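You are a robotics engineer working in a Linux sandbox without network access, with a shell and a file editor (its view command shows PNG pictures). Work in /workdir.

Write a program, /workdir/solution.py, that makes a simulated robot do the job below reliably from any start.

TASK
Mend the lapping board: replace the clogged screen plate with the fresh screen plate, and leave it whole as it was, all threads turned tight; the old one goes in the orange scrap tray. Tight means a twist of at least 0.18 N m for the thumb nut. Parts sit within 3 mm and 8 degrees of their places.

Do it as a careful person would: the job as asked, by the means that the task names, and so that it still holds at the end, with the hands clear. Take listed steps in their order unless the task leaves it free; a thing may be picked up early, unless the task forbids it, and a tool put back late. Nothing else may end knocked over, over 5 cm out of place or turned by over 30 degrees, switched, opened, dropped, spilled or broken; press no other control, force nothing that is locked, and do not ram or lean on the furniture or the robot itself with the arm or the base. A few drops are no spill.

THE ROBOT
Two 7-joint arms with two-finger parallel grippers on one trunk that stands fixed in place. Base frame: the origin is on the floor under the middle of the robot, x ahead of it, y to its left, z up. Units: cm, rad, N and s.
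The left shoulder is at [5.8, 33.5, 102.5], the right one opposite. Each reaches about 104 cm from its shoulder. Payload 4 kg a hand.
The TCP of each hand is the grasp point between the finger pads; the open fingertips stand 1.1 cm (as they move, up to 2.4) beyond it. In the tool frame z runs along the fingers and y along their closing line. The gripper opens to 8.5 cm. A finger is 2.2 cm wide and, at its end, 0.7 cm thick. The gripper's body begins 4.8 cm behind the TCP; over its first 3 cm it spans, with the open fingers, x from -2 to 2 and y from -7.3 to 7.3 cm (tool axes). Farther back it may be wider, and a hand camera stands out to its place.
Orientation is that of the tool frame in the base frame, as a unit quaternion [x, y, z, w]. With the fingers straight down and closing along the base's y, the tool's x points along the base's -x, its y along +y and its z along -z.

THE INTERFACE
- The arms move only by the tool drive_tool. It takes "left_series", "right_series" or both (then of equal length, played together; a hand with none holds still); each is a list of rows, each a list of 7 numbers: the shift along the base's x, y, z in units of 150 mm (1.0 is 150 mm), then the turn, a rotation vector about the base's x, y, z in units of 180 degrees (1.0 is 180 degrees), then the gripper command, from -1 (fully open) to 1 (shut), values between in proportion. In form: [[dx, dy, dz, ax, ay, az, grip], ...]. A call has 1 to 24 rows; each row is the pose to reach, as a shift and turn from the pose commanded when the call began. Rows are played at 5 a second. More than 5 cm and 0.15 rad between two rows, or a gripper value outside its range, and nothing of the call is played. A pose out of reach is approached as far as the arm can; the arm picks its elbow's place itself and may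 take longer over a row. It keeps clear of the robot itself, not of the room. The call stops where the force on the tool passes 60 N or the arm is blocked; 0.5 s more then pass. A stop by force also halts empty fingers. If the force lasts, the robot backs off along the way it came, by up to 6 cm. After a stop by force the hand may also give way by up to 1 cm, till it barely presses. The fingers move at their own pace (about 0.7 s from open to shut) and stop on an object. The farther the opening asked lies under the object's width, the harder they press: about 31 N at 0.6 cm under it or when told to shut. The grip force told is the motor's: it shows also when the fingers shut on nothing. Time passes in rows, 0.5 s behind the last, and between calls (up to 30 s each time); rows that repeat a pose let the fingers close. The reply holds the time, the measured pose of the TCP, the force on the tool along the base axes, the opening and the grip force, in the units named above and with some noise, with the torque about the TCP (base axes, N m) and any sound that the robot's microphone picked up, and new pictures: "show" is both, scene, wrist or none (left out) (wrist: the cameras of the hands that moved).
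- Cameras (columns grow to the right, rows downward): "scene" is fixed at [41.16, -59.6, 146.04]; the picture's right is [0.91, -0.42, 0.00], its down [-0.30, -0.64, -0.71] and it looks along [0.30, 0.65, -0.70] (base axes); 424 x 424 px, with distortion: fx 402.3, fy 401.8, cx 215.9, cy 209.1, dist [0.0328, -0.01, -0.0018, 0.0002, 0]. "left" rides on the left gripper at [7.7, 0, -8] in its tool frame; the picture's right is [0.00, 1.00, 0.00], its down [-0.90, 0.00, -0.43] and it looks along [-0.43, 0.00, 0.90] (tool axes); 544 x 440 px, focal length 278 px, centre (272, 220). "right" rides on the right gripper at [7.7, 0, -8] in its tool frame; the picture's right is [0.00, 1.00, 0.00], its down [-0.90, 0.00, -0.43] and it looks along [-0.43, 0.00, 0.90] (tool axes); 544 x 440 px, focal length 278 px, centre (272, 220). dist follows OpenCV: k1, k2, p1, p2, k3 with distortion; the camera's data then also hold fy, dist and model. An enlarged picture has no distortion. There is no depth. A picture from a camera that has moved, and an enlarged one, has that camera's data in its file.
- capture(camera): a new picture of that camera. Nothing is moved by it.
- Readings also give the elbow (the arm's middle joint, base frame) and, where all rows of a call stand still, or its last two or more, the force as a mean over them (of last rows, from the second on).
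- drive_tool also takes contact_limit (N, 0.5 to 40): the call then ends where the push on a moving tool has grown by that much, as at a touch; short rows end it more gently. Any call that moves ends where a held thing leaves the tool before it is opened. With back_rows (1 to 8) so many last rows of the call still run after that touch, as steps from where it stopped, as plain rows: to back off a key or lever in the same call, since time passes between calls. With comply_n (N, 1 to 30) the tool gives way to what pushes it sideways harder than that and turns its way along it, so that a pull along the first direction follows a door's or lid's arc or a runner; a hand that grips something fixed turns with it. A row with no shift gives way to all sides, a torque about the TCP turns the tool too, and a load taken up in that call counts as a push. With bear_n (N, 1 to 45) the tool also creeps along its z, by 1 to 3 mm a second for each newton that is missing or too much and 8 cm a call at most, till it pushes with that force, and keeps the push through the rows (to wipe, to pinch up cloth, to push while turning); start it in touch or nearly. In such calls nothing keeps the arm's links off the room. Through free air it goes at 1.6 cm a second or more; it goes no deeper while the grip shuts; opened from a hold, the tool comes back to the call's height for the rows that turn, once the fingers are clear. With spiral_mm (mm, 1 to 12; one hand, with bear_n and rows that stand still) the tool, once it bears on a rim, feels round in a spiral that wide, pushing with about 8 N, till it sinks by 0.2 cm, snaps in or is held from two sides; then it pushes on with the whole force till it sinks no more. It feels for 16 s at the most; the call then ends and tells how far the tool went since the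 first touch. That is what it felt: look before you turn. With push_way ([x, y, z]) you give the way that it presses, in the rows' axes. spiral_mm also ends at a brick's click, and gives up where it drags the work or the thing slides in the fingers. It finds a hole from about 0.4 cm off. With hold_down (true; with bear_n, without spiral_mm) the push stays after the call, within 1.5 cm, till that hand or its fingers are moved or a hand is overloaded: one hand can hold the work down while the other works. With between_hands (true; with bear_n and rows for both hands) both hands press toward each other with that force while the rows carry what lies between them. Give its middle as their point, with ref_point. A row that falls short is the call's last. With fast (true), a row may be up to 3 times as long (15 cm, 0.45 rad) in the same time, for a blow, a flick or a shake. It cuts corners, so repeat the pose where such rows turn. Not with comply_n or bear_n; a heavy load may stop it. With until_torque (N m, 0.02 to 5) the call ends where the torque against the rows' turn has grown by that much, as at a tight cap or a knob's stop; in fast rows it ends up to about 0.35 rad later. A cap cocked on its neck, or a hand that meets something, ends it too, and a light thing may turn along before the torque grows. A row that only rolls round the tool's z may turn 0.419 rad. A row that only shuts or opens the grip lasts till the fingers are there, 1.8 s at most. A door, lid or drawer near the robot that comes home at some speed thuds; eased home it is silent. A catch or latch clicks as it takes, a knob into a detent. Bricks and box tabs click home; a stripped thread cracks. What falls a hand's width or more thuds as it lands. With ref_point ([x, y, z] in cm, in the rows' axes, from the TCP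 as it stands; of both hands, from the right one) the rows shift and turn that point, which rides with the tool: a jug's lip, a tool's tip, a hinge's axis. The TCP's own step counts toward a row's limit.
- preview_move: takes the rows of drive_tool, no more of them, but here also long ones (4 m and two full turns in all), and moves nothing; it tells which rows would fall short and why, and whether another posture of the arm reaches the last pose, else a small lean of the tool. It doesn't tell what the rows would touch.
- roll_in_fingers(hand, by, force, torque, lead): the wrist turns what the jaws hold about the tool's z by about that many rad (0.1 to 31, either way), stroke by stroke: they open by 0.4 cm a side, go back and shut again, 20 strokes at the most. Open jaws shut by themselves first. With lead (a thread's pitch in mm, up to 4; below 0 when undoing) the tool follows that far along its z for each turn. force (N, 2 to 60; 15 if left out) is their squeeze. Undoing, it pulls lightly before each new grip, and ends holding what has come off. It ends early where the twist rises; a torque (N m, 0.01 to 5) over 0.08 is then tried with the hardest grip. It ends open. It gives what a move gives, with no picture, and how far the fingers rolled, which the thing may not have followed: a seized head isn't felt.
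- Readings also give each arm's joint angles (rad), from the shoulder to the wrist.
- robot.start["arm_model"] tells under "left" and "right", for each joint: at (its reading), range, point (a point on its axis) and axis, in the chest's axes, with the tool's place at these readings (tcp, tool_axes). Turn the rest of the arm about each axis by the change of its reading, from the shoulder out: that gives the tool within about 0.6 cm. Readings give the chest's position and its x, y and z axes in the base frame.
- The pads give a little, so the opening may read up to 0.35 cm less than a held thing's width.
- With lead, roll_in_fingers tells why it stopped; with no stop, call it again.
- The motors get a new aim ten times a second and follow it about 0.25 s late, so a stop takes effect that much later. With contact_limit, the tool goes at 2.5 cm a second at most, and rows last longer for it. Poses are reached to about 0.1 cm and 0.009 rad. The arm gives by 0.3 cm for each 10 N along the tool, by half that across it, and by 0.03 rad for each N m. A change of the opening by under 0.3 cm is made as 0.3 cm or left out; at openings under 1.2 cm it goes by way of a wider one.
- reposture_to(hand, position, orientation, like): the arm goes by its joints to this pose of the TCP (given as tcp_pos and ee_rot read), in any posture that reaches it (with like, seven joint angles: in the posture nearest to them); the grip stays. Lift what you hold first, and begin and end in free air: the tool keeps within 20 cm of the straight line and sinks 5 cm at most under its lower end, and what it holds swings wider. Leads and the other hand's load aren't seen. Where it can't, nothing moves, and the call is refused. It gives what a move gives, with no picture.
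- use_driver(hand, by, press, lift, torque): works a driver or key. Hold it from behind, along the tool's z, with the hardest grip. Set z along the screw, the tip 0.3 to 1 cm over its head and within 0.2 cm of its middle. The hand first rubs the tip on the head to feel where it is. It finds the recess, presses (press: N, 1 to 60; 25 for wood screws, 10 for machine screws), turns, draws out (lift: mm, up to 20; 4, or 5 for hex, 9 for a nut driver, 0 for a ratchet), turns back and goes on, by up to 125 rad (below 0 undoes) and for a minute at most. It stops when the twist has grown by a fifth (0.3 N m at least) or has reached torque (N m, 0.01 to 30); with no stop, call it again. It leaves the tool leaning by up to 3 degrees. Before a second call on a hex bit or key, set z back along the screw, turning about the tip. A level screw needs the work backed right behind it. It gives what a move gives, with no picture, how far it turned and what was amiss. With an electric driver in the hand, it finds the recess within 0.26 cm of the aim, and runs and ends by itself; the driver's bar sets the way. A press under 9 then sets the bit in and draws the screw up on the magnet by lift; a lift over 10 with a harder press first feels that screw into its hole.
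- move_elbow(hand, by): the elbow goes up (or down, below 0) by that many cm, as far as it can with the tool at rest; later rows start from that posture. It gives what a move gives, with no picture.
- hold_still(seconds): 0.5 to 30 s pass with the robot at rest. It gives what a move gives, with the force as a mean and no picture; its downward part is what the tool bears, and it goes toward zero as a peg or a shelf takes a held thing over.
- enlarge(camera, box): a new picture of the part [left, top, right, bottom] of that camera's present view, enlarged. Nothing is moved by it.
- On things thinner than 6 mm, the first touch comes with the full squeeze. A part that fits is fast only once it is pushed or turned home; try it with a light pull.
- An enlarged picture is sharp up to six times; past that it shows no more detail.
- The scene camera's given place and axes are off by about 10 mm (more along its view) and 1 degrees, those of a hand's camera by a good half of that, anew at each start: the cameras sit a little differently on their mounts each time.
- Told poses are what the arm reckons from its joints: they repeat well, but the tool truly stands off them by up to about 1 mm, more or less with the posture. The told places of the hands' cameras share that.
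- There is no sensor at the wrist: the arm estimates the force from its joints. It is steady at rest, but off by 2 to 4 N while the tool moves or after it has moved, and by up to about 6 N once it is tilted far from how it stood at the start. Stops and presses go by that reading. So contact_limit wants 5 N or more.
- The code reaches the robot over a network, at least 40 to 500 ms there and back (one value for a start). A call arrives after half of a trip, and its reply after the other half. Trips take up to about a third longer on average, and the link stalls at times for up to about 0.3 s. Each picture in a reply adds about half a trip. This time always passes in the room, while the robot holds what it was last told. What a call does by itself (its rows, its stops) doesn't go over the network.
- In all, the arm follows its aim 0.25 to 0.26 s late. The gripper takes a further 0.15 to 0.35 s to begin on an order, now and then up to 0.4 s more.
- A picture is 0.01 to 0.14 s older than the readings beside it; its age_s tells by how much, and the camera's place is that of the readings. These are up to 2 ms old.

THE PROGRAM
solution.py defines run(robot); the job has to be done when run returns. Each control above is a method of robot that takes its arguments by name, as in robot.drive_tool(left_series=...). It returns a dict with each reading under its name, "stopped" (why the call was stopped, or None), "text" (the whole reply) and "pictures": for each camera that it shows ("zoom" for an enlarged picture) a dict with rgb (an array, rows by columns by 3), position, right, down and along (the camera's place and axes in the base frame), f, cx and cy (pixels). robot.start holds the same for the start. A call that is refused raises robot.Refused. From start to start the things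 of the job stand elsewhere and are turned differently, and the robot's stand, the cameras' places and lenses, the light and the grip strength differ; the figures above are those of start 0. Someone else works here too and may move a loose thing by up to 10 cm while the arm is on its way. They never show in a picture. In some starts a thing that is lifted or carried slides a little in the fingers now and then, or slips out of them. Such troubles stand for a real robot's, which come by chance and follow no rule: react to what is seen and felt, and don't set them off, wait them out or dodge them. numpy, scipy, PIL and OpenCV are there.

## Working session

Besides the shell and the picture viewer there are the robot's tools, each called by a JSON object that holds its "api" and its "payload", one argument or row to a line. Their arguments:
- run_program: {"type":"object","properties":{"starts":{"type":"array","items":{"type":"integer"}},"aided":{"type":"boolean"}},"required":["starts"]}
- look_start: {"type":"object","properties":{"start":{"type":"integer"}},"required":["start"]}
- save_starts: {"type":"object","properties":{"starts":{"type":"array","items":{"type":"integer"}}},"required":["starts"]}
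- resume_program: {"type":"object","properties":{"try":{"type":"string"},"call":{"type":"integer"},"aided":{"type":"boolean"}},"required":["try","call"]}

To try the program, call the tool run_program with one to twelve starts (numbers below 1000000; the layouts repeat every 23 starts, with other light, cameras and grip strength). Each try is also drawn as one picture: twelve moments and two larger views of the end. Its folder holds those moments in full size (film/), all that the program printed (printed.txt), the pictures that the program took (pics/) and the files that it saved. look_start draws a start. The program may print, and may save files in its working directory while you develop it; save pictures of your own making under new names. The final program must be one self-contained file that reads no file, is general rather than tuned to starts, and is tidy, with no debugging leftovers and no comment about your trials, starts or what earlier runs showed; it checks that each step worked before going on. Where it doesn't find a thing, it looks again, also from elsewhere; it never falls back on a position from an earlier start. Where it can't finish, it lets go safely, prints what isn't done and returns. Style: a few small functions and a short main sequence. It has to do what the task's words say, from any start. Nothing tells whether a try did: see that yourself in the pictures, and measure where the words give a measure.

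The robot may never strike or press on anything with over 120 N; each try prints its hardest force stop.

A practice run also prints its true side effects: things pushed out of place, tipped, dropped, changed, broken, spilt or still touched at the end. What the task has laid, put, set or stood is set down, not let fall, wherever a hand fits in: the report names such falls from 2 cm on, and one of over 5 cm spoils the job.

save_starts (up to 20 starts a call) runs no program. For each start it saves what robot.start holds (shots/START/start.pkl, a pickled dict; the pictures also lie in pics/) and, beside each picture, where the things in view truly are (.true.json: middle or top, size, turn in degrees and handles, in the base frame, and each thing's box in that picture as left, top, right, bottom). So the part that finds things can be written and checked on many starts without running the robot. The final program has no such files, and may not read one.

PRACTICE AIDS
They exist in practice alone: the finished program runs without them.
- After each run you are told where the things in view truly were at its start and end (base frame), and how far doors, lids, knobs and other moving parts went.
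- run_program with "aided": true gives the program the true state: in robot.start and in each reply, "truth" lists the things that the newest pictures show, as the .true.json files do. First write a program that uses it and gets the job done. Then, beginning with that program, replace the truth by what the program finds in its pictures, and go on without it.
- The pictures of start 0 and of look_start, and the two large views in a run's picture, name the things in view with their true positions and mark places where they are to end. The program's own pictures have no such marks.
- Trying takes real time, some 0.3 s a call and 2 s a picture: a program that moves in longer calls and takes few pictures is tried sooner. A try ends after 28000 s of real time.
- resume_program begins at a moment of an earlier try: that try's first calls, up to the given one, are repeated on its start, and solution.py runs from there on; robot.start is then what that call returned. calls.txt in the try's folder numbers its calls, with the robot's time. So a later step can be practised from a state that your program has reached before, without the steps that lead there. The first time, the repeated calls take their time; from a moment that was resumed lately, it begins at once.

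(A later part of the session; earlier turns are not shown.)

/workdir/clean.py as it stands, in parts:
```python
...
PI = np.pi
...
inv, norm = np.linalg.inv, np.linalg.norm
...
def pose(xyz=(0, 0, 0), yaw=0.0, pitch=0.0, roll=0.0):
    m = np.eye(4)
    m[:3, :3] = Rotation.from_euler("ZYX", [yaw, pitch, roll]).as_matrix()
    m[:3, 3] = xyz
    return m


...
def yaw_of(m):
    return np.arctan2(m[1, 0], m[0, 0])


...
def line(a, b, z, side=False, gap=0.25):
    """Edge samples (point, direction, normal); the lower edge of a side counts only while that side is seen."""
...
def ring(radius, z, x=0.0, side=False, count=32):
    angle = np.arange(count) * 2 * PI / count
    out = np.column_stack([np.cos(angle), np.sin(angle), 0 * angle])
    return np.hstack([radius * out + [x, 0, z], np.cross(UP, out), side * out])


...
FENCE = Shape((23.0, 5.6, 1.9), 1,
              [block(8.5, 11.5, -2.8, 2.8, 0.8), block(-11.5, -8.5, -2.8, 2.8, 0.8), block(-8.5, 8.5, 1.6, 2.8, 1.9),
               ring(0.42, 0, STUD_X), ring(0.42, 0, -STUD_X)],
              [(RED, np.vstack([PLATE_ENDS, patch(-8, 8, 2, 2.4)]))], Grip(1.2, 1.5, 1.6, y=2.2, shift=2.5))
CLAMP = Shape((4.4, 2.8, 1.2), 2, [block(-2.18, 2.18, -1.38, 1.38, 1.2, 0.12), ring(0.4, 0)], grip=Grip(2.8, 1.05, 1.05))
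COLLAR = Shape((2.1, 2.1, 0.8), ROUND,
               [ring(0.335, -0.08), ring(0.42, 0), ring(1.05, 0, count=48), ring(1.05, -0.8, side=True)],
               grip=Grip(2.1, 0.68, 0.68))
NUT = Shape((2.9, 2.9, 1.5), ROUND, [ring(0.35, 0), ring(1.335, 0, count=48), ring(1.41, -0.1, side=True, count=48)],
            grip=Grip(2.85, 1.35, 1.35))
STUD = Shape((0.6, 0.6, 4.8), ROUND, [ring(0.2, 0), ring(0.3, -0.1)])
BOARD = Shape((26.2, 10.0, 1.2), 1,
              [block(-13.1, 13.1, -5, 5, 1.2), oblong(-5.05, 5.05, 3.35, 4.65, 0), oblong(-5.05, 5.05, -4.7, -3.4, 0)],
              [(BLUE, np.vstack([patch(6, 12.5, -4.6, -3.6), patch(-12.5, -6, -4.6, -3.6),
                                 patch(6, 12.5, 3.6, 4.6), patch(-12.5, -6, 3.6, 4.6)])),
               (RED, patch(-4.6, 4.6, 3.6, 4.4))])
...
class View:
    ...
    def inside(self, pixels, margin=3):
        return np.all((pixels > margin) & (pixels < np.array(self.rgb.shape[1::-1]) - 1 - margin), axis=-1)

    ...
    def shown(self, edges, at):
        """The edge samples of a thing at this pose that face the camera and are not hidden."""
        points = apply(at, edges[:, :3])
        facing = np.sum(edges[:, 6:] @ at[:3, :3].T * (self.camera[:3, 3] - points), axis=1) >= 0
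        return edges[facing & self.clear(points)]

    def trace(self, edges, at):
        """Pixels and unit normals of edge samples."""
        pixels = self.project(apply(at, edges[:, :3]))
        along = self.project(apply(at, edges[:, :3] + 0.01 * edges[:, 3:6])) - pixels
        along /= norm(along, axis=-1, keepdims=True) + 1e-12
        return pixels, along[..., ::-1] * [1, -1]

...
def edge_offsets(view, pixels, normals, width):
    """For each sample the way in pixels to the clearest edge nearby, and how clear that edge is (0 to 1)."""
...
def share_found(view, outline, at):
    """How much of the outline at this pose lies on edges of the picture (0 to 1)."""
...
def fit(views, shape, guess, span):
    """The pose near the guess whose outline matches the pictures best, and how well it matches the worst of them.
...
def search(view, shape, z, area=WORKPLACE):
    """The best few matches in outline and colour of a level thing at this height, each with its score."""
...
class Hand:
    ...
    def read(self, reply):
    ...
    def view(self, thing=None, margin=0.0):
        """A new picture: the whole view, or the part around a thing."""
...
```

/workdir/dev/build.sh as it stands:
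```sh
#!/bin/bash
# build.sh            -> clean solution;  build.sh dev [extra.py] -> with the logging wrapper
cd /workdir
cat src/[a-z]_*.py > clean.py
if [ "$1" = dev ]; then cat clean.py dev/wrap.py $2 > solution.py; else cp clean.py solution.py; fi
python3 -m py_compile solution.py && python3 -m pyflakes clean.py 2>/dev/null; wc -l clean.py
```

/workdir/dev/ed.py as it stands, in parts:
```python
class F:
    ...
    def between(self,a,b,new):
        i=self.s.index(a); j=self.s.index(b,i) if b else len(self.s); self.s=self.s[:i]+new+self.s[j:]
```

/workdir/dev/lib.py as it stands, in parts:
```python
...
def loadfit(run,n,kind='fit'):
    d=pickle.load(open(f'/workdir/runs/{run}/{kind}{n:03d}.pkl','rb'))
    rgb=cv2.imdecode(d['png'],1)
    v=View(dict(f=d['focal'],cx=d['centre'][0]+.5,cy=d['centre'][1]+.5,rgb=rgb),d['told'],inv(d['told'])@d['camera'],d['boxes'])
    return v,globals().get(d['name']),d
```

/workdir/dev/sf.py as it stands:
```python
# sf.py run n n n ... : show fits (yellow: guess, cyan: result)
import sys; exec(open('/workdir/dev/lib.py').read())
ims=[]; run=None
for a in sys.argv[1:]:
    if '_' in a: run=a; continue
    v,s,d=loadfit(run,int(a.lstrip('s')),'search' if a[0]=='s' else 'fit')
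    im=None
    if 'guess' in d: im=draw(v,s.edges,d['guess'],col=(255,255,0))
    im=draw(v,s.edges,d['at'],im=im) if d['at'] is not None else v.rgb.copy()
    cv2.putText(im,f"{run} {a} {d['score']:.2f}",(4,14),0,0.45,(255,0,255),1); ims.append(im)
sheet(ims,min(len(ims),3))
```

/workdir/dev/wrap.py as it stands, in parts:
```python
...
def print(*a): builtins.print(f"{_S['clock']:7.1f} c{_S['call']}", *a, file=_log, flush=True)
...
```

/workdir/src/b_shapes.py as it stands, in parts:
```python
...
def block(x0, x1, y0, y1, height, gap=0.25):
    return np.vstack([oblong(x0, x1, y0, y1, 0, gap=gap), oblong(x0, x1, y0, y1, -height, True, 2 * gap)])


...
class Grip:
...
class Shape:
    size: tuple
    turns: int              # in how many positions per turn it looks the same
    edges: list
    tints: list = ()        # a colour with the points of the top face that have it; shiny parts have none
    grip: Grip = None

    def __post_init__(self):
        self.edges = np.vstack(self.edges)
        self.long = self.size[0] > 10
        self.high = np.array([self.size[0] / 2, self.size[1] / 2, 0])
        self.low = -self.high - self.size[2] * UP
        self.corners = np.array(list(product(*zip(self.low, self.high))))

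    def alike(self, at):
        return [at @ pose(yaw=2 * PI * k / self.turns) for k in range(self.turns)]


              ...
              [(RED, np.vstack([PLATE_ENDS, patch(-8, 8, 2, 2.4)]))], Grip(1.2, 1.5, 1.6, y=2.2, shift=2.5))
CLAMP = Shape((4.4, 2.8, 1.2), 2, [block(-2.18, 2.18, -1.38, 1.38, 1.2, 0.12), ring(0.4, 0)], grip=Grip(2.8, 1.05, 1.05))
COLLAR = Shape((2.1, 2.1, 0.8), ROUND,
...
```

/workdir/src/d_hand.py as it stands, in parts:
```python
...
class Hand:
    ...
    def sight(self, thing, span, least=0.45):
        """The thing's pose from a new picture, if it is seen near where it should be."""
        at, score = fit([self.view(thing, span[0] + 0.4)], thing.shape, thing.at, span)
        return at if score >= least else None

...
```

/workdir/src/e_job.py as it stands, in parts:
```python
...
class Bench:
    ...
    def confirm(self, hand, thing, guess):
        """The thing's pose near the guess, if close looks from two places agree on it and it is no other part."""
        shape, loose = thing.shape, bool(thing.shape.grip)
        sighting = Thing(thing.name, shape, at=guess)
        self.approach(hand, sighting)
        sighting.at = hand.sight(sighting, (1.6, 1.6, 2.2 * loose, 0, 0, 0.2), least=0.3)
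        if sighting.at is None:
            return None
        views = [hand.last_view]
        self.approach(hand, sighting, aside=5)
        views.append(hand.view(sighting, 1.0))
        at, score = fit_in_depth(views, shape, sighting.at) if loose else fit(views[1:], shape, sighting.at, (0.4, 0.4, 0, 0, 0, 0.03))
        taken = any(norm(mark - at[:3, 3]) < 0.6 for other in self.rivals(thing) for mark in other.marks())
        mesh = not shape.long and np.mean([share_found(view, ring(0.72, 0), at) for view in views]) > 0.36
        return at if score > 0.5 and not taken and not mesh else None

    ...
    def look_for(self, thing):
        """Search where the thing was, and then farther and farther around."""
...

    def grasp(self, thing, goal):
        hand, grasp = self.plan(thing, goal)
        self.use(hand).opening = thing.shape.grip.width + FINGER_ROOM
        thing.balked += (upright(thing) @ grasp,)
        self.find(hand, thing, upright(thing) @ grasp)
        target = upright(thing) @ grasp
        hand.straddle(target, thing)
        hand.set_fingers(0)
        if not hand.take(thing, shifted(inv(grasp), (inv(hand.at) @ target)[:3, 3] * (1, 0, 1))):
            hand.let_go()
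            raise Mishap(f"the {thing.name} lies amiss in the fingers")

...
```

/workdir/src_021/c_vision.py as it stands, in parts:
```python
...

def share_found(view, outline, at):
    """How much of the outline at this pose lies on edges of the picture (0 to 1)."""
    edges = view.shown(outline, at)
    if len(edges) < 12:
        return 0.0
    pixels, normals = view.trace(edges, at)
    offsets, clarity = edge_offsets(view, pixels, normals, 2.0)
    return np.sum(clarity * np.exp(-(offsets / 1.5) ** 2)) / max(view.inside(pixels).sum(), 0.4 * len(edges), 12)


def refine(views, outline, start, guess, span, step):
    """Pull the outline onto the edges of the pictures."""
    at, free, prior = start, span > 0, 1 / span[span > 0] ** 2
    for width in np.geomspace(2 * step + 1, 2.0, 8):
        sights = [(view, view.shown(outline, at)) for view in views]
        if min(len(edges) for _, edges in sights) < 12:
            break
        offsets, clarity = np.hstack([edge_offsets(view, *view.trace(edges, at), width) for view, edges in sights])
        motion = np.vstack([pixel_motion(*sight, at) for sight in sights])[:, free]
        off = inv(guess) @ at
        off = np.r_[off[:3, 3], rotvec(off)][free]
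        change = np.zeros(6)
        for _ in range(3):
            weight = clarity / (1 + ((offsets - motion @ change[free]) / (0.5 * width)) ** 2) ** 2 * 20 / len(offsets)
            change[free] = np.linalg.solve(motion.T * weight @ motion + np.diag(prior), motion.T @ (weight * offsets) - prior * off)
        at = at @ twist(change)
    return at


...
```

View /workdir/m.png

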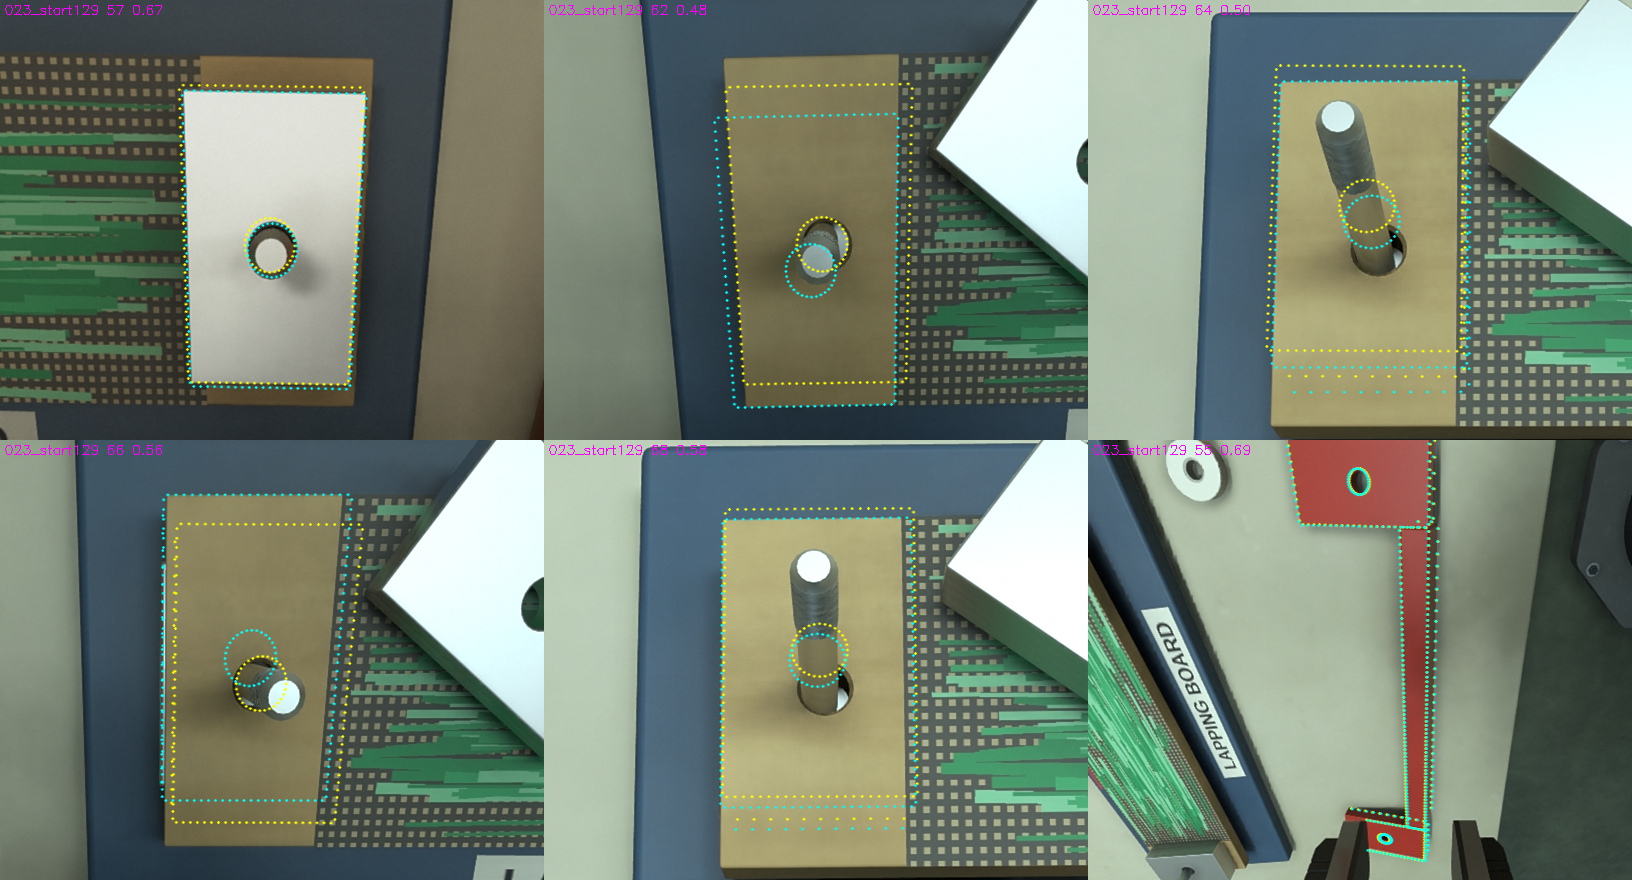

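```bash
cd /workdir && python3 dev/sf.py 023_start129 51 56 61 && cp m.png m1.png
cat > dev/t_clamp.py <<'E'
exec(open('/workdir/dev/lib.py').read())
import os,re
pieces=[line((-2.18,-1.38),(2.18,-1.38),0,gap=.12),line((-2.18,1.38),(2.18,1.38),0,gap=.12),line((2.18,-1.38),(2.18,1.38),0,gap=.12),line((-2.18,-1.38),(-2.18,1.38),0,gap=.12),ring(0.4,0)]
def sh(v,e,at):
    s=v.shown(e,at)
    if len(s)<12 or v.inside(v.trace(s,at)[0]).sum()<12: return np.nan
    return share_found(v,e,at)
rows=[]
for run in sorted(os.listdir('runs')):
    if run<'016' or not os.path.exists(f'runs/{run}/log.txt'): continue
    for m in re.finditer(r'fit(\d+) CLAMP (\S+)',open(f'runs/{run}/log.txt').read()):
        try: v,s,d=loadfit(run,int(m[1]))
        except Exception as e: continue
        if d['score']<0.42 or d['span'][2]>0 or d['span'][0]<0.3: continue
        rows.append((run,int(m[1]),round(d['score'],2),round(d['at'][2,3],1),np.round([sh(v,e,d['at']) for e in pieces],2)))
print(len(rows))
rows.sort(key=lambda r:np.nanmin(np.r_[r[4][2:4],1]))
for r in rows[:45]: print(*r)
print()
rows.sort(key=lambda r:np.nanmin(np.r_[r[4][4],1]))
for r in rows[:25]: print(*r)
E
python3 dev/t_clamp.py
```

```text
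352
022_start103 74 0.73 78.2 [0.93 0.94 0.98 0.   0.59]
022_start103 279 0.72 78.2 [0.91 0.95 0.99 0.   0.59]
022_start103 343 0.63 78.2 [0.62 0.85 0.99 0.   0.57]
022_start106 42 0.72 78.2 [0.9  0.85 0.99 0.   0.68]
022_start99 133 0.72 78.2 [0.8  0.87 0.97 0.   0.8 ]
023_start123 37 0.68 78.2 [0.94 0.74 0.98 0.   0.59]
023_start123 74 0.68 78.2 [0.91 0.82 0.98 0.   0.56]
017_start85 75 0.73 78.2 [0.95 0.93 0.01 0.99 0.6 ]
019_start71 67 0.53 77.1 [0.7  0.98 0.99 0.01 0.13]
023_start126 37 0.59 78.2 [0.24 0.99 0.99 0.01 0.66]
023_start129 62 0.48 78.2 [0.99 0.22 0.01 0.94 0.19]
017_start84 37 0.67 78.2 [0.49 0.95 0.99 0.02 0.8 ]
017_start88 42 0.57 78.2 [0.21 0.99 1.   0.02 0.6 ]
019_start71 71 0.57 77.1 [0.85 0.96 0.99 0.02 0.14]
022_start103 227 0.63 78.2 [0.59 0.9  0.99 0.02 0.55]
022_start103 375 0.64 78.2 [0.67 0.86 0.98 0.02 0.59]
023_start122 37 0.58 78.2 [0.2  0.98 1.   0.02 0.65]
023_start122 42 0.74 78.2 [0.87 0.93 0.99 0.02 0.7 ]
023_start122 93 0.69 78.2 [0.76 0.88 0.99 0.02 0.66]
022_start103 163 0.64 78.2 [0.71 0.82 0.98 0.03 0.56]
022_start103 286 0.75 78.2 [0.95 0.96 0.99 0.03 0.61]
022_start104 74 0.72 78.2 [0.95 0.96 0.95 0.03 0.52]
022_start110 80 0.74 78.2 [0.85 1.   0.99 0.03 0.52]
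022_start95 210 0.76 78.2 [0.96 0.96 0.99 0.03 0.69]
022_start99 66 0.71 78.2 [0.85 0.9  0.99 0.03 0.63]
023_start129 66 0.56 78.2 [0.82 0.69 0.96 0.03 0.14]
023_start129 74 0.47 78.2 [0.99 0.22 0.93 0.03 0.17]
017_start85 68 0.75 78.2 [0.95 0.92 0.99 0.04 0.69]
017_start90 75 0.59 78.2 [0.85 0.52 0.04 0.86 0.58]
022_start103 66 0.57 78.2 [0.36 0.89 0.99 0.04 0.49]
022_start103 407 0.62 78.2 [0.54 0.91 0.99 0.04 0.55]
022_start95 94 0.54 78.2 [0.63 0.61 0.04 0.65 0.65]
022_start95 402 0.75 78.2 [0.92 0.94 0.98 0.04 0.69]
022_start97 66 0.7 78.2 [0.72 0.91 0.98 0.04 0.73]
022_start97 309 0.65 78.2 [0.99 0.69 0.04 0.93 0.5 ]
022_start99 206 0.71 78.2 [0.89 0.88 0.99 0.04 0.6 ]
023_start123 42 0.6 78.2 [0.96 0.4  0.98 0.04 0.55]
023_start123 78 0.65 78.2 [0.98 0.58 0.98 0.04 0.5 ]
023_start129 70 0.47 78.2 [0.   0.99 0.98 0.04 0.14]
017_start79 75 0.7 78.2 [0.79 0.86 0.99 0.05 0.67]
022_start103 42 0.67 78.2 [0.81 0.82 0.99 0.05 0.57]
022_start103 131 0.67 78.2 [0.75 0.85 0.98 0.05 0.6 ]
022_start110 43 0.61 78.2 [0.94 0.47 0.99 0.05 0.51]
022_start95 331 0.75 78.2 [0.93 0.94 0.98 0.05 0.66]
023_start123 67 0.68 75.2 [0.89 0.58 0.99 0.05 0.78]

019_start71 68 0.55 77.1 [0.82 0.88 0.99 0.12 0.06]
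023_start129 64 0.5 78.2 [0.76 0.96 0.96 0.05 0.1 ]
019_start71 73 0.52 77.1 [0.44 0.96 0.99 0.13 0.1 ]
019_start71 69 0.61 77.1 [0.9  0.99 0.99 0.14 0.1 ]
021_start71 113 0.6 78.2 [0.54 0.95 0.4  0.97 0.1 ]
023_start129 68 0.58 78.2 [0.82 0.99 0.96 0.06 0.12]
019_start71 67 0.53 77.1 [0.7  0.98 0.99 0.01 0.13]
019_start71 72 0.59 77.1 [0.89 0.81 0.99 0.1  0.13]
019_start71 70 0.61 77.1 [0.88 0.96 0.99 0.18 0.13]
019_start71 71 0.57 77.1 [0.85 0.96 0.99 0.02 0.14]
023_start129 66 0.56 78.2 [0.82 0.69 0.96 0.03 0.14]
023_start129 70 0.47 78.2 [0.   0.99 0.98 0.04 0.14]
023_start129 74 0.47 78.2 [0.99 0.22 0.93 0.03 0.17]
023_start129 62 0.48 78.2 [0.99 0.22 0.01 0.94 0.19]
023_start129 76 0.52 78.2 [0.76 0.97 0.96 0.05 0.21]
023_start129 72 0.59 78.2 [0.82 0.84 0.95 0.06 0.21]
017_start90 40 0.6 78.2 [0.74 0.67 0.35 0.93 0.28]
021_start71 108 0.74 78.2 [0.98 0.98 0.32 0.99 0.33]
023_start126 79 0.71 78.2 [0.81 1.   0.53 0.94 0.36]
023_start122 98 0.66 78.2 [0.56 0.97 0.75 0.94 0.36]
020_start71 53 0.64 75.2 [0.87 0.89 0.39 0.99 0.41]
017_start90 45 0.52 78.2 [0.99 0.15 0.06 0.97 0.42]
022_start103 257 0.68 78.2 [1.   0.86 0.1  0.96 0.43]
022_start99 309 0.76 78.2 [0.87 0.85 0.77 0.99 0.45]
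017_start90 68 0.6 78.2 [0.96 0.43 0.99 0.08 0.46]
```

View /workdir/m1.png

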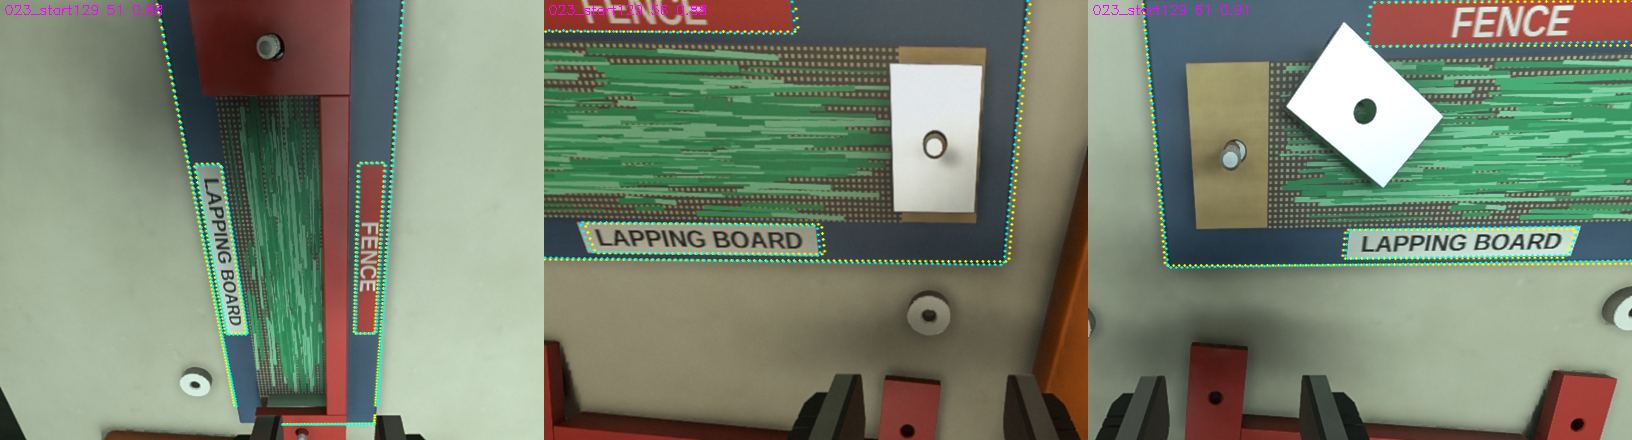

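```bash
cd /workdir && cat > dev/t_clamp.py <<'E'
exec(open('/workdir/dev/lib.py').read())
import os,re
pieces=[line((-2.18,-1.38),(2.18,-1.38),0,gap=.12),line((-2.18,1.38),(2.18,1.38),0,gap=.12),line((2.18,-1.38),(2.18,1.38),0,gap=.12),line((-2.18,-1.38),(-2.18,1.38),0,gap=.12),ring(0.4,0)]
def loose(view,outline,at,cm):
    edges=view.shown(outline,at)
    if len(edges)<8: return np.nan
    px,n=view.trace(edges,at)
    if view.inside(px).sum()<8: return np.nan
    tol=max(1.5,cm*view.focal/norm(at[:3,3]-view.camera[:3,3]))
    o,c=edge_offsets(view,px,n,tol*4/3)
    return np.sum(c*np.exp(-(o/tol)**2))/view.inside(px).sum(), np.median(o[view.inside(px)])*norm(at[:3,3]-view.camera[:3,3])/view.focal
rows=[]
for run in sorted(os.listdir('runs')):
    if run<'016' or not os.path.exists(f'runs/{run}/log.txt'): continue
    for m in re.finditer(r'fit(\d+) CLAMP (\S+)',open(f'runs/{run}/log.txt').read()):
        try: v,s,d=loadfit(run,int(m[1]))
        except Exception as e: continue
        if d['score']<0.42 or d['span'][2]>0 or d['span'][0]<0.3: continue
        P=[loose(v,e,d['at'],0.12) for e in pieces]; P=np.array([p if isinstance(p,tuple) else (np.nan,np.nan) for p in P])
        rows.append((run,int(m[1]),round(d['score'],2),round(d['at'][2,3],1),np.round(P[:,0],2),np.round(P[:,1],2),round(loose(v,CLAMP.edges,d['at'],0.06)[0],2),round(loose(v,CLAMP.edges,d['at'],0.1)[0],2)))
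print(len(rows))
rows.sort(key=lambda r:np.nanmin(np.r_[r[4][2:4],1]))
for r in rows[:32]: print(*r)
print()
rows.sort(key=lambda r:r[7])
for r in rows[:32]: print(*r)
A=np.array([r[5] for r in rows[32:]]); print(np.nanmean(A,0), np.nanmean(A[:,0]+A[:,1]), np.nanmean(A[:,2]), np.nanmean(A[:,3]))
E
python3 dev/t_clamp.py
```

```text
352
019_start71 67 0.53 77.1 [0.74 0.99 0.99 0.04 0.22] [-0.01  0.    0.    0.02  0.02] 0.59 0.62
019_start71 71 0.57 77.1 [0.82 0.99 0.99 0.04 0.3 ] [-0.01  0.01 -0.    0.02  0.  ] 0.64 0.67
023_start129 62 0.48 78.2 [0.99 0.39 0.04 0.96 0.46] [ 0.   -0.    0.01  0.    0.04] 0.54 0.57
023_start129 64 0.5 78.2 [0.76 0.99 0.99 0.09 0.52] [ 0.01 -0.    0.   -0.01 -0.03] 0.61 0.67
023_start129 68 0.58 78.2 [0.74 0.99 0.99 0.09 0.54] [ 0.    0.    0.   -0.03  0.05] 0.63 0.65
023_start129 72 0.59 78.2 [0.74 0.91 0.99 0.09 0.49] [ 0.    0.04 -0.   -0.03  0.01] 0.59 0.65
023_start129 74 0.47 78.2 [0.99 0.37 0.95 0.1  0.32] [-0.    0.   -0.    0.04  0.02] 0.53 0.55
023_start129 76 0.52 78.2 [0.73 0.99 0.99 0.1  0.58] [ 0.01 -0.    0.    0.01 -0.01] 0.63 0.67
023_start129 66 0.56 78.2 [0.75 0.95 0.97 0.13 0.34] [-0.    0.   -0.    0.02  0.01] 0.64 0.68
023_start129 70 0.47 78.2 [0.67 0.99 0.97 0.15 0.31] [ 0.05  0.   -0.    0.02  0.01] 0.57 0.64
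019_start71 69 0.61 77.1 [0.81 0.99 1.   0.21 0.24] [-0.01  0.    0.   -0.    0.04] 0.68 0.68
019_start71 72 0.59 77.1 [0.81 0.98 0.99 0.21 0.25] [-0.    0.01 -0.    0.   -0.02] 0.68 0.71
019_start71 68 0.55 77.1 [0.81 0.99 1.   0.22 0.22] [-0.01  0.01  0.   -0.03  0.02] 0.66 0.66
019_start71 73 0.52 77.1 [0.8  0.99 1.   0.23 0.28] [-0.02  0.    0.   -0.    0.03] 0.66 0.66
019_start71 70 0.61 77.1 [0.83 0.99 0.99 0.36 0.22] [-0.01  0.    0.   -0.   -0.01] 0.66 0.68
017_start90 40 0.6 78.2 [0.98 0.98 0.57 0.99 0.75] [ 0.01 -0.01  0.09  0.    0.02] 0.77 0.84
023_start122 98 0.66 78.2 [0.84 1.   0.65 0.99 0.82] [0.03 0.   0.08 0.01 0.01] 0.79 0.82
017_start90 45 0.52 78.2 [1.   0.92 0.67 0.99 0.81] [ 0.   -0.03  0.08 -0.   -0.02] 0.75 0.86
017_start88 75 0.62 78.2 [1.   0.95 0.7  1.   0.97] [ 0.   -0.03  0.07 -0.   -0.01] 0.81 0.91
023_start129 57 0.67 78.2 [0.99 0.98 1.   0.7  0.98] [ 0.01 -0.02  0.   -0.07 -0.01] 0.84 0.92
023_start123 59 0.65 75.2 [0.99 0.93 0.99 0.71 0.96] [ 0.01 -0.03  0.   -0.07  0.01] 0.8 0.9
017_start90 43 0.74 75.2 [0.99 0.87 1.   0.73 0.96] [ 0.   -0.04  0.   -0.07  0.  ] 0.77 0.89
023_start122 37 0.58 78.2 [0.93 1.   1.   0.73 0.97] [ 0.03 -0.    0.   -0.07 -0.01] 0.81 0.91
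023_start129 60 0.82 75.2 [0.97 0.98 1.   0.74 0.97] [ 0.02 -0.01  0.   -0.07  0.01] 0.85 0.92
017_start79 69 0.85 75.2 [0.97 0.98 0.99 0.75 0.98] [ 0.02 -0.01  0.   -0.06  0.01] 0.9 0.93
017_start90 62 0.73 75.2 [0.93 0.94 0.98 0.75 0.98] [ 0.03 -0.02  0.01 -0.06  0.  ] 0.82 0.9
017_start90 68 0.6 78.2 [1.   0.96 1.   0.75 0.93] [ 0.   -0.02  0.   -0.06 -0.  ] 0.83 0.92
022_start97 59 0.67 75.2 [0.98 0.94 0.99 0.75 0.97] [ 0.01 -0.03  0.   -0.06  0.01] 0.82 0.92
023_start123 42 0.6 78.2 [0.99 0.95 0.99 0.75 0.93] [ 0.   -0.03  0.   -0.06 -0.01] 0.81 0.91
023_start123 45 0.71 75.2 [0.98 0.95 0.99 0.75 0.97] [ 0.01 -0.02  0.   -0.06  0.01] 0.83 0.92
017_start88 42 0.57 78.2 [0.92 1.   1.   0.76 0.93] [ 0.03 -0.    0.   -0.06 -0.01] 0.81 0.9
022_start106 45 0.81 75.2 [0.98 0.97 0.99 0.76 0.98] [ 0.01 -0.02  0.   -0.06  0.01] 0.85 0.93

023_start129 74 0.47 78.2 [0.99 0.37 0.95 0.1  0.32] [-0.    0.   -0.    0.04  0.02] 0.53 0.55
023_start129 62 0.48 78.2 [0.99 0.39 0.04 0.96 0.46] [ 0.   -0.    0.01  0.    0.04] 0.54 0.57
019_start71 67 0.53 77.1 [0.74 0.99 0.99 0.04 0.22] [-0.01  0.    0.    0.02  0.02] 0.59 0.62
023_start129 70 0.47 78.2 [0.67 0.99 0.97 0.15 0.31] [ 0.05  0.   -0.    0.02  0.01] 0.57 0.64
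023_start129 68 0.58 78.2 [0.74 0.99 0.99 0.09 0.54] [ 0.    0.    0.   -0.03  0.05] 0.63 0.65
023_start129 72 0.59 78.2 [0.74 0.91 0.99 0.09 0.49] [ 0.    0.04 -0.   -0.03  0.01] 0.59 0.65
019_start71 68 0.55 77.1 [0.81 0.99 1.   0.22 0.22] [-0.01  0.01  0.   -0.03  0.02] 0.66 0.66
019_start71 73 0.52 77.1 [0.8  0.99 1.   0.23 0.28] [-0.02  0.    0.   -0.    0.03] 0.66 0.66
019_start71 71 0.57 77.1 [0.82 0.99 0.99 0.04 0.3 ] [-0.01  0.01 -0.    0.02  0.  ] 0.64 0.67
023_start129 64 0.5 78.2 [0.76 0.99 0.99 0.09 0.52] [ 0.01 -0.    0.   -0.01 -0.03] 0.61 0.67
023_start129 76 0.52 78.2 [0.73 0.99 0.99 0.1  0.58] [ 0.01 -0.    0.    0.01 -0.01] 0.63 0.67
023_start129 66 0.56 78.2 [0.75 0.95 0.97 0.13 0.34] [-0.    0.   -0.    0.02  0.01] 0.64 0.68
019_start71 69 0.61 77.1 [0.81 0.99 1.   0.21 0.24] [-0.01  0.    0.   -0.    0.04] 0.68 0.68
019_start71 70 0.61 77.1 [0.83 0.99 0.99 0.36 0.22] [-0.01  0.    0.   -0.   -0.01] 0.66 0.68
019_start71 72 0.59 77.1 [0.81 0.98 0.99 0.21 0.25] [-0.    0.01 -0.    0.   -0.02] 0.68 0.71
023_start122 98 0.66 78.2 [0.84 1.   0.65 0.99 0.82] [0.03 0.   0.08 0.01 0.01] 0.79 0.82
017_start90 40 0.6 78.2 [0.98 0.98 0.57 0.99 0.75] [ 0.01 -0.01  0.09  0.    0.02] 0.77 0.84
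023_start126 79 0.71 78.2 [0.83 1.   0.76 0.98 0.87] [ 0.04  0.    0.06 -0.    0.01] 0.78 0.84
017_start90 45 0.52 78.2 [1.   0.92 0.67 0.99 0.81] [ 0.   -0.03  0.08 -0.   -0.02] 0.75 0.86
022_start106 93 0.78 78.2 [1.   0.99 1.   0.84 0.82] [ 0.01 -0.01  0.   -0.05  0.  ] 0.79 0.88
017_start90 43 0.74 75.2 [0.99 0.87 1.   0.73 0.96] [ 0.   -0.04  0.   -0.07  0.  ] 0.77 0.89
017_start90 75 0.59 78.2 [0.99 0.97 0.8  0.99 0.78] [ 0.01 -0.02  0.06 -0.01 -0.01] 0.81 0.89
023_start123 78 0.65 78.2 [1.   0.83 0.99 0.8  0.88] [ 0.   -0.01  0.   -0.06  0.01] 0.83 0.89
022_start103 257 0.68 78.2 [1.   0.89 0.82 0.99 0.79] [ 0.   -0.    0.05  0.    0.  ] 0.83 0.89
022_start95 94 0.54 78.2 [0.97 0.97 0.84 0.97 0.81] [ 0.01 -0.02  0.05 -0.02 -0.01] 0.81 0.89
022_start100 98 0.66 78.2 [1.   0.88 0.87 0.98 0.89] [ 0.   -0.01  0.04 -0.01  0.01] 0.85 0.89
022_start100 164 0.68 78.2 [1.   0.9  0.87 0.98 0.89] [ 0.   -0.01  0.04 -0.01  0.02] 0.86 0.89
022_start100 60 0.74 75.2 [0.99 0.98 0.91 1.   1.  ] [ 0.01 -0.01  0.04 -0.   -0.  ] 0.82 0.89
022_start97 361 0.68 78.2 [1.   0.84 0.94 0.97 0.77] [ 0.   -0.02  0.03 -0.    0.01] 0.85 0.89
020_start71 53 0.64 75.2 [0.99 0.99 0.95 1.   0.94] [ 0.01 -0.01  0.03 -0.    0.03] 0.82 0.89
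023_start123 59 0.65 75.2 [0.99 0.93 0.99 0.71 0.96] [ 0.01 -0.03  0.   -0.07  0.01] 0.8 0.9
017_start90 62 0.73 75.2 [0.93 0.94 0.98 0.75 0.98] [ 0.03 -0.02  0.01 -0.06  0.  ] 0.82 0.9
[ 0.00830189 -0.00865204  0.0073125  -0.03425    -0.00153125] -0.0003785488958990538 0.007312500000000001 -0.03425
```

```bash
cd /workdir && for d in runs/01[0-7]_* runs/022_* runs/023_*; do [ -f $d/log.txt ] && grep -B1 -H "LOOK_FOR" $d/log.txt | grep -v "^--" | grep "Trying" | sed 's/log.txt-//' | cut -c6-140; done | grep -v "left the fingers"; cat > dev/t_neg.py <<'E'
exec(open('/workdir/dev/lib.py').read())
import os,re
# negatives: the STUD picture taken just before a part is mounted; that part is then absent
out={}
for run in sorted(os.listdir('runs')):
    if run<'022' or not os.path.exists(f'runs/{run}/log.txt'): continue
    cur=None; board=None
    for l in open(f'runs/{run}/log.txt'):
        m=re.search(r"(MOUNT|PARK|SCRAP|TIGHTEN) \['(.*)'\]",l)
        if m: cur=m[2] if m[1]=='MOUNT' else None; done=False
        m=re.search(r'fit(\d+) BOARD (\S+)',l)
        if m: 
            board=int(m[1])
            if cur=='guide fence' and not done:
                v,s,d=loadfit(run,board); at,sc=fit([v],FENCE,d['at']@pose((0,0,3.8)),(.6,.6,0,0,0,.08)); out.setdefault('fence',[]).append(round(sc,2)); done=True
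        m=re.search(r'fit(\d+) STUD (\S+)',l)
        if m and cur in('nylon collar','thumb nut','screen clamp'):
            v,s,d=loadfit(run,int(m[1])); b=loadfit(run,board)[2]['at']
            shape,z={'nylon collar':(COLLAR,79.8),'thumb nut':(NUT,81.3),'screen clamp':(CLAMP,78.2)}[cur]
            g=pose((*d['at'][:2,3],z),yaw_of(b)+PI/2)
            at,sc=fit([v],shape,g,(.6,.6,.7*(shape is NUT),0,0,.25)); out.setdefault(cur,[]).append(round(sc,2))
            if cur=='nylon collar':
                v,s,d=loadfit(run,board); 
for k,v in out.items(): print(k,np.sort(v)[::-1].tolist())
E
python3 dev/t_neg.py
```

```text
022_start100/ 1250.6 c631 Trying again: the guide fence was not where it was expected.
022_start106/  654.9 c307 Trying again: the screen clamp was not where it was expected.
023_start114/ 1032.5 c446 Trying again: the thumb nut was not where it was expected.
023_start126/ 1043.6 c442 Trying again: the nylon collar was not where it was expected.
screen clamp [0.72, 0.7, 0.7, 0.7, 0.69, 0.69, 0.69, 0.69, 0.68, 0.67, 0.66, 0.66, 0.66, 0.65, 0.65, 0.64, 0.64, 0.64, 0.64, 0.63, 0.63, 0.63, 0.63, 0.62, 0.61, 0.6, 0.59, 0.59, 0.58, 0.58, 0.58, 0.58, 0.56, 0.56, 0.56, 0.55, 0.55, 0.55, 0.55, 0.54, 0.52, 0.51, 0.51, 0.5, 0.5, 0.49, 0.49, 0.49, 0.49, 0.49, 0.49, 0.48, 0.48, 0.47, 0.47, 0.47, 0.46, 0.45, 0.45, 0.44, 0.44, 0.43, 0.42, 0.42, 0.41, 0.41, 0.41, 0.4, 0.4, 0.4, 0.4, 0.39]
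fence [0.81, 0.65, 0.61, 0.61, 0.61, 0.61, 0.61, 0.6, 0.59, 0.58, 0.58, 0.58, 0.58, 0.57, 0.57, 0.57, 0.56, 0.56, 0.56, 0.56, 0.56, 0.56, 0.56, 0.55, 0.55, 0.55, 0.55, 0.55, 0.55, 0.54, 0.54, 0.53, 0.53, 0.52, 0.52, 0.52, 0.52, 0.52, 0.51, 0.5, 0.5, 0.49, 0.49, 0.49, 0.49, 0.48, 0.48, 0.48, 0.47, 0.47, 0.47, 0.47, 0.46, 0.46, 0.41, 0.38, 0.34]
nylon collar [0.36, 0.33, 0.33, 0.33, 0.32, 0.3, 0.3, 0.29, 0.27, 0.27, 0.26, 0.26, 0.26, 0.26, 0.25, 0.25, 0.25, 0.23, 0.23, 0.2]
thumb nut [0.49, 0.48, 0.47, 0.46, 0.46, 0.46, 0.46, 0.44, 0.44, 0.43, 0.42, 0.41, 0.38, 0.37, 0.35, 0.35, 0.32, 0.3, 0.27, 0.25]
```

```bash
cd /workdir && cp -r src src_023 && cat > /tmp/e.py <<'E'
from ed import F
with F('src/b_shapes.py') as r:
    r('''    grip: Grip = None

''','''    grip: Grip = None
    telltales: list = ()    # stretches of the outline that its look-alikes lack

''')
    r('''CLAMP = Shape((4.4, 2.8, 1.2), 2, [block(-2.18, 2.18, -1.38, 1.38, 1.2, 0.12), ring(0.4, 0)], grip=Grip(2.8, 1.05, 1.05))''',
      '''CLAMP = Shape((4.4, 2.8, 1.2), 2, [block(-2.16, 2.16, -1.38, 1.38, 1.2, 0.12), ring(0.4, 0)], grip=Grip(2.8, 1.05, 1.05),
              telltales=[line((x, -1.38), (x, 1.38), 0, gap=0.12) for x in (-2.16, 2.16)])''')
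with F('src/c_vision.py') as r:
    r.between('def share_found','def refine','''def share_found(view, outline, at, slack=0.0):
    """How much of the outline at this pose lies on edges of the picture (0 to 1)."""
    edges = view.shown(outline, at)
    if len(edges) < 12:
        return 0.0
    pixels, normals = view.trace(edges, at)
    width = max(1.5, slack * view.focal / norm((at - view.camera)[:3, 3]))
    offsets, clarity = edge_offsets(view, pixels, normals, width / 0.75)
    return np.sum(clarity * np.exp(-(offsets / width) ** 2)) / max(view.inside(pixels).sum(), 0.4 * len(edges), 12)


def look_alike(view, shape, at):
    """Whether a telltale stretch of the outline should be seen here and is not."""
    return any(len(view.shown(edges, at)) > 15 and share_found(view, edges, at, 0.12) < 0.35 for edges in shape.telltales)


''')
with F('src/d_hand.py') as r:
    r('''        at, score = fit([self.view(thing, span[0] + 0.4)], thing.shape, thing.at, span)
        return at if score >= least else None''','''        view = self.view(thing, span[0] + 0.4)
        at, score = fit([view], thing.shape, thing.at, span)
        return None if score < least or thing.seated and look_alike(view, thing.shape, at) else at''')
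with F('src/e_job.py') as r:
    r('''        return at if score > 0.5 and not taken and not mesh else None''',
      '''        return None if score < 0.5 or taken or mesh or all(look_alike(view, shape, at) for view in views) else at''')
    r('''    def grasp(self, thing, goal):
''','''    def grasp(self, thing, goal):
        if len(thing.balked) % 3 == 2:
            self.look_for(thing)
''')
E
PYTHONPATH=dev python3 /tmp/e.py; grep -n "def share_found" -A16 src/c_vision.py; cat dev/ed.py
cat > dev/t_neg2.py <<'E'
exec(open('/workdir/dev/lib.py').read())
import os,re
pos=[];neg=[]
for run in sorted(os.listdir('runs')):
    if run<'016' or not os.path.exists(f'runs/{run}/log.txt'): continue
    for m in re.finditer(r'fit(\d+) CLAMP (\S+)',open(f'runs/{run}/log.txt').read()):
        try: v,s,d=loadfit(run,int(m[1]))
        except Exception as e: continue
        if d['score']<0.42 or d['span'][2]>0 or d['span'][0]<0.3: continue
        at,sc=fit([v],CLAMP,d['guess'],d['span'])
        pos.append((run,int(m[1]),round(d['score'],2),round(sc,2),look_alike(v,CLAMP,at),round(min(share_found(v,e,at,.12) for e in CLAMP.telltales),2)))
print(len(pos)); pos.sort(key=lambda r:r[5])
for r in pos[:22]: print(r)
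print(np.percentile([r[3] for r in pos if not r[4]],[0,2,10,50]),np.percentile([r[2] for r in pos if not r[4]],[0,2,10,50]))
E
python3 dev/t_neg2.py
```

```text
105:def share_found(view, outline, at, slack=0.0):
106-    """How much of the outline at this pose lies on edges of the picture (0 to 1)."""
107-    edges = view.shown(outline, at)
108-    if len(edges) < 12:
109-        return 0.0
110-    pixels, normals = view.trace(edges, at)
111-    width = max(1.5, slack * view.focal / norm((at - view.camera)[:3, 3]))
112-    offsets, clarity = edge_offsets(view, pixels, normals, width / 0.75)
113-    return np.sum(clarity * np.exp(-(offsets / width) ** 2)) / max(view.inside(pixels).sum(), 0.4 * len(edges), 12)
114-
115-
116-def look_alike(view, shape, at):
117-    """Whether a telltale stretch of the outline should be seen here and is not."""
118-    return any(len(view.shown(edges, at)) > 15 and share_found(view, edges, at, 0.12) < 0.35 for edges in shape.telltales)
119-
120-
121-def refine(views, outline, start, guess, span, step):
class F:
    def __init__(self,p): self.p='/workdir/'+p; self.s=open(self.p).read()
    def __enter__(self): return self
    def __exit__(self,t,*a):
        if t is None: open(self.p,'w').write(self.s)
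    def __call__(self,a,b):
        assert self.s.count(a)==1,(a,self.s.count(a)); self.s=self.s.replace(a,b)
    def between(self,a,b,new):
        i=self.s.index(a); j=self.s.index(b,i) if b else len(self.s); self.s=self.s[:i]+new+self.s[j:]
352
('019_start71', 67, np.float64(0.53), np.float64(0.52), True, np.float64(0.04))
('019_start71', 71, np.float64(0.57), np.float64(0.55), True, np.float64(0.04))
('023_start129', 62, np.float64(0.48), np.float64(0.47), True, np.float64(0.04))
('023_start129', 64, np.float64(0.5), np.float64(0.5), True, np.float64(0.09))
('023_start129', 68, np.float64(0.58), np.float64(0.58), True, np.float64(0.09))
('023_start129', 72, np.float64(0.59), np.float64(0.58), True, np.float64(0.09))
('023_start129', 74, np.float64(0.47), np.float64(0.46), True, np.float64(0.09))
('023_start129', 66, np.float64(0.56), np.float64(0.58), True, np.float64(0.1))
('023_start129', 76, np.float64(0.52), np.float64(0.52), True, np.float64(0.1))
('023_start129', 70, np.float64(0.47), np.float64(0.47), True, np.float64(0.15))
('019_start71', 69, np.float64(0.61), np.float64(0.6), True, np.float64(0.18))
('019_start71', 68, np.float64(0.55), np.float64(0.55), True, np.float64(0.2))
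('019_start71', 72, np.float64(0.59), np.float64(0.59), True, np.float64(0.23))
('019_start71', 73, np.float64(0.52), np.float64(0.53), True, np.float64(0.23))
('019_start71', 70, np.float64(0.61), np.float64(0.61), True, np.float64(0.33))
('021_start71', 80, np.float64(0.75), np.float64(0.59), False, np.float64(0.81))
('023_start122', 78, np.float64(0.84), np.float64(0.71), False, np.float64(0.83))
('022_start100', 57, np.float64(0.9), np.float64(0.73), False, np.float64(0.89))
('022_start100', 378, np.float64(0.9), np.float64(0.73), False, np.float64(0.9))
('023_start122', 85, np.float64(0.87), np.float64(0.71), False, np.float64(0.91))
('017_start79', 40, np.float64(0.7), np.float64(0.73), False, np.float64(0.94))
('021_start71', 112, np.float64(0.75), np.float64(0.66), False, np.float64(0.94))
[0.59 0.69 0.73 0.85] [0.52   0.5872 0.67   0.74  ]
```

```bash
cd /workdir && cat dev/resume.py; cat dev/x5.py; ls runs/023_start129 | grep state | tr '\n' ' '; sed -n 212,222p runs/023_start129/calls.txt | cut -c1-150
```

```text
# resume.py RUN CALL faults.py : dev build that restores the state saved at CALL (resume at the last drive_tool before it)
import sys, base64, zlib, subprocess
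run, call, faults = sys.argv[1], int(sys.argv[2]), sys.argv[3]
blob = base64.b64encode(zlib.compress(open(f'/workdir/runs/{run}/state{call:04d}.pkl', 'rb').read())).decode()
x = open(faults).read() + open('/workdir/dev/faults.py').read() + f'''
import base64, zlib
_S['call'] = {call}
Bench.prepare = lambda self: restore(self, pickle.loads(zlib.decompress(base64.b64decode("{blob}"))))
Bench.keep_room_for = lambda self, thing: None
_dn = Bench.draw_near
Bench.draw_near = lambda self: _dn(self) if any(n.seated for n in self.nuts) else None
_unc = uncover
def uncover(bench, part):
    if part is not bench.old or bench.old.seated: _unc(bench, part)
'''
open('/workdir/dev/x.py', 'w').write(x)
subprocess.run(['/workdir/dev/build.sh', 'dev', 'dev/x.py'])
DROPS = {('clogged screen plate', 1): (6, (-5, -6))}
SHIFTS = {0: (-5, 7, 0.5), 3: (4, -8, 0.4)}
SKIPS, BLIND = [2, 4, 6], [7]
state0010.pkl state0022.pkl state0034.pkl state0073.pkl state0091.pkl state0133.pkl state0152.pkl state0191.pkl state0216.pkl 212 557.8 s drive_tool
213 559.0 s drive_tool
214 560.8 s drive_tool
215 562.3 s drive_tool
216 562.6 s enlarge
217 564.8 s drive_tool
218 566.7 s drive_tool
219 570.1 s drive_tool
220 570.4 s enlarge
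221 570.9 s enlarge
222 572.8 s drive_tool
```

```bash
cd /workdir && cat dev/faults.py; echo 'DROPS, SHIFTS, SKIPS, BLIND = {}, {}, [], []' > dev/x0.py; python3 dev/resume.py 023_start129 216 dev/x0.py
```

```text
# ---- injected faults (dev only). DROPS: {(name, n-th take): (rise, (dx, dy))}; SKIPS: stack indices; BLIND: stack indices
_takes = {}
_fetch0, _take0, _feel0 = Bench.fetch, Hand.take, Hand.feel_to
def take(self, thing, hold):
    r = _take0(self, thing, hold)
    n = _takes[thing.name] = _takes.get(thing.name, 0) + 1
    _S['drop'] = DROPS.get((thing.name, n))
    return r
def feel_to(self, z, force, beyond=0.0):
    if _S.get('drop') and self.load:
        (rise, side), _S['drop'] = _S['drop'], None
        print('NOTE fault: drop', self.load.name, rise, side)
        self.push(rise * UP, 10)
        if any(side): self.go(shifted(self.at, (*side, 0)))
        self.set_fingers(self.width + 0.7); self.drive([np.zeros(6)] * 3); self.set_fingers(0)
    return _feel0(self, z, force, beyond)
Hand.take, Hand.feel_to = take, feel_to
_put_on, _bed = put_on, Bench.bed_is_ready
def put_on(bench, part):
    k = bench.stack.index(part)
    if k in SHIFTS:
        d = SHIFTS.pop(k); print('NOTE fault: belief shifted', part.name, d); part.at = shifted(part.at, (d[0], d[1], 0)) @ pose(yaw=d[2])
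    if k in SKIPS:
        SKIPS.remove(k); print('NOTE fault: skipped', part.name, k); part.seated = True; bench.follow_board(); return
    _put_on(bench, part)
def bed(self, hand, part):
    k = self.stack.index(part)
    if k in BLIND:
        BLIND.remove(k); return True
    return _bed(self, hand, part)
Bench.bed_is_ready = bed
1214 clean.py
```

{"api": "resume_program", "payload": {
  "try": "023_start129",
  "call": 215,
  "aided": true
}}

```text
start 129: the program ran to its end; ended at 1401 s after 361 calls; force stops 0; side effects: none; picture: runs/024_start129/film.png
truly, at the start (base frame, cm): lapping board middle [69.9, 1.9, 77.5], turned -85.0 degrees; fresh screen plate middle [65.4, 28.6, 75.6], turned 5.0 degrees; guide fence middle [69.9, 1.9, 78.0], turned -85.0 degrees; screen clamp middle [68.9, 11.9, 77.6], turned -85.0 degrees; nylon collar middle [68.9, 11.9, 79.4], turned -85.0 degrees; screen clamp middle [70.8, -8.1, 77.6], turned -85.0 degrees; nylon collar middle [70.8, -8.1, 79.4], turned -85.0 degrees; thumb nut middle [68.9, 11.9, 80.5], turned -85.0 degrees; thumb nut middle [70.8, -8.1, 80.5], turned -85.0 degrees; clogged screen plate middle [69.9, 1.9, 76.6], turned -85.0 degrees; orange scrap tray top [69.5, -20.0, 74.4], turned -90.0 degrees; wax band pattern middle [64.9, -38.7, 76.3], turned -90.0 degrees; scrap tray middle [69.5, -20.0, 75.4], turned -90.0 degrees; wax signet pattern middle [69.5, -38.7, 76.4], turned -90.0 degrees; wax band pattern middle [64.9, -42.9, 76.3], turned -90.0 degrees; wax signet pattern middle [69.5, -42.9, 76.4], turned -90.0 degrees
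truly, at the end (base frame, cm): lapping board middle [69.9, 1.9, 77.5], turned -85.0 degrees; fresh screen plate middle [69.8, 1.9, 76.6], turned -85.0 degrees; guide fence middle [69.8, 1.9, 78.0], turned -84.0 degrees; screen clamp middle [68.9, 11.9, 77.6], turned 95.0 degrees; nylon collar middle [69.0, 11.9, 79.4], turned -90.0 degrees; screen clamp middle [70.7, -8.1, 77.6], turned -86.0 degrees; nylon collar middle [70.8, -8.0, 79.4], turned -90.0 degrees; thumb nut middle [68.9, 11.9, 80.5], turned 28.0 degrees; thumb nut middle [70.8, -8.1, 80.5], turned 65.0 degrees; clogged screen plate middle [69.4, -20.0, 74.8], turned 179.0 degrees; orange scrap tray top [69.5, -20.0, 74.4], turned -90.0 degrees; wax band pattern middle [64.9, -42.9, 76.3], turned -90.0 degrees; wax band pattern middle [64.9, -38.7, 76.3], turned -90.0 degrees; wax band pattern middle [64.9, -47.1, 76.3], turned -90.0 degrees; wax band pattern middle [64.9, -51.3, 76.3], turned -90.0 degrees; wax signet pattern middle [69.5, -42.9, 76.4], turned -90.0 degrees
```

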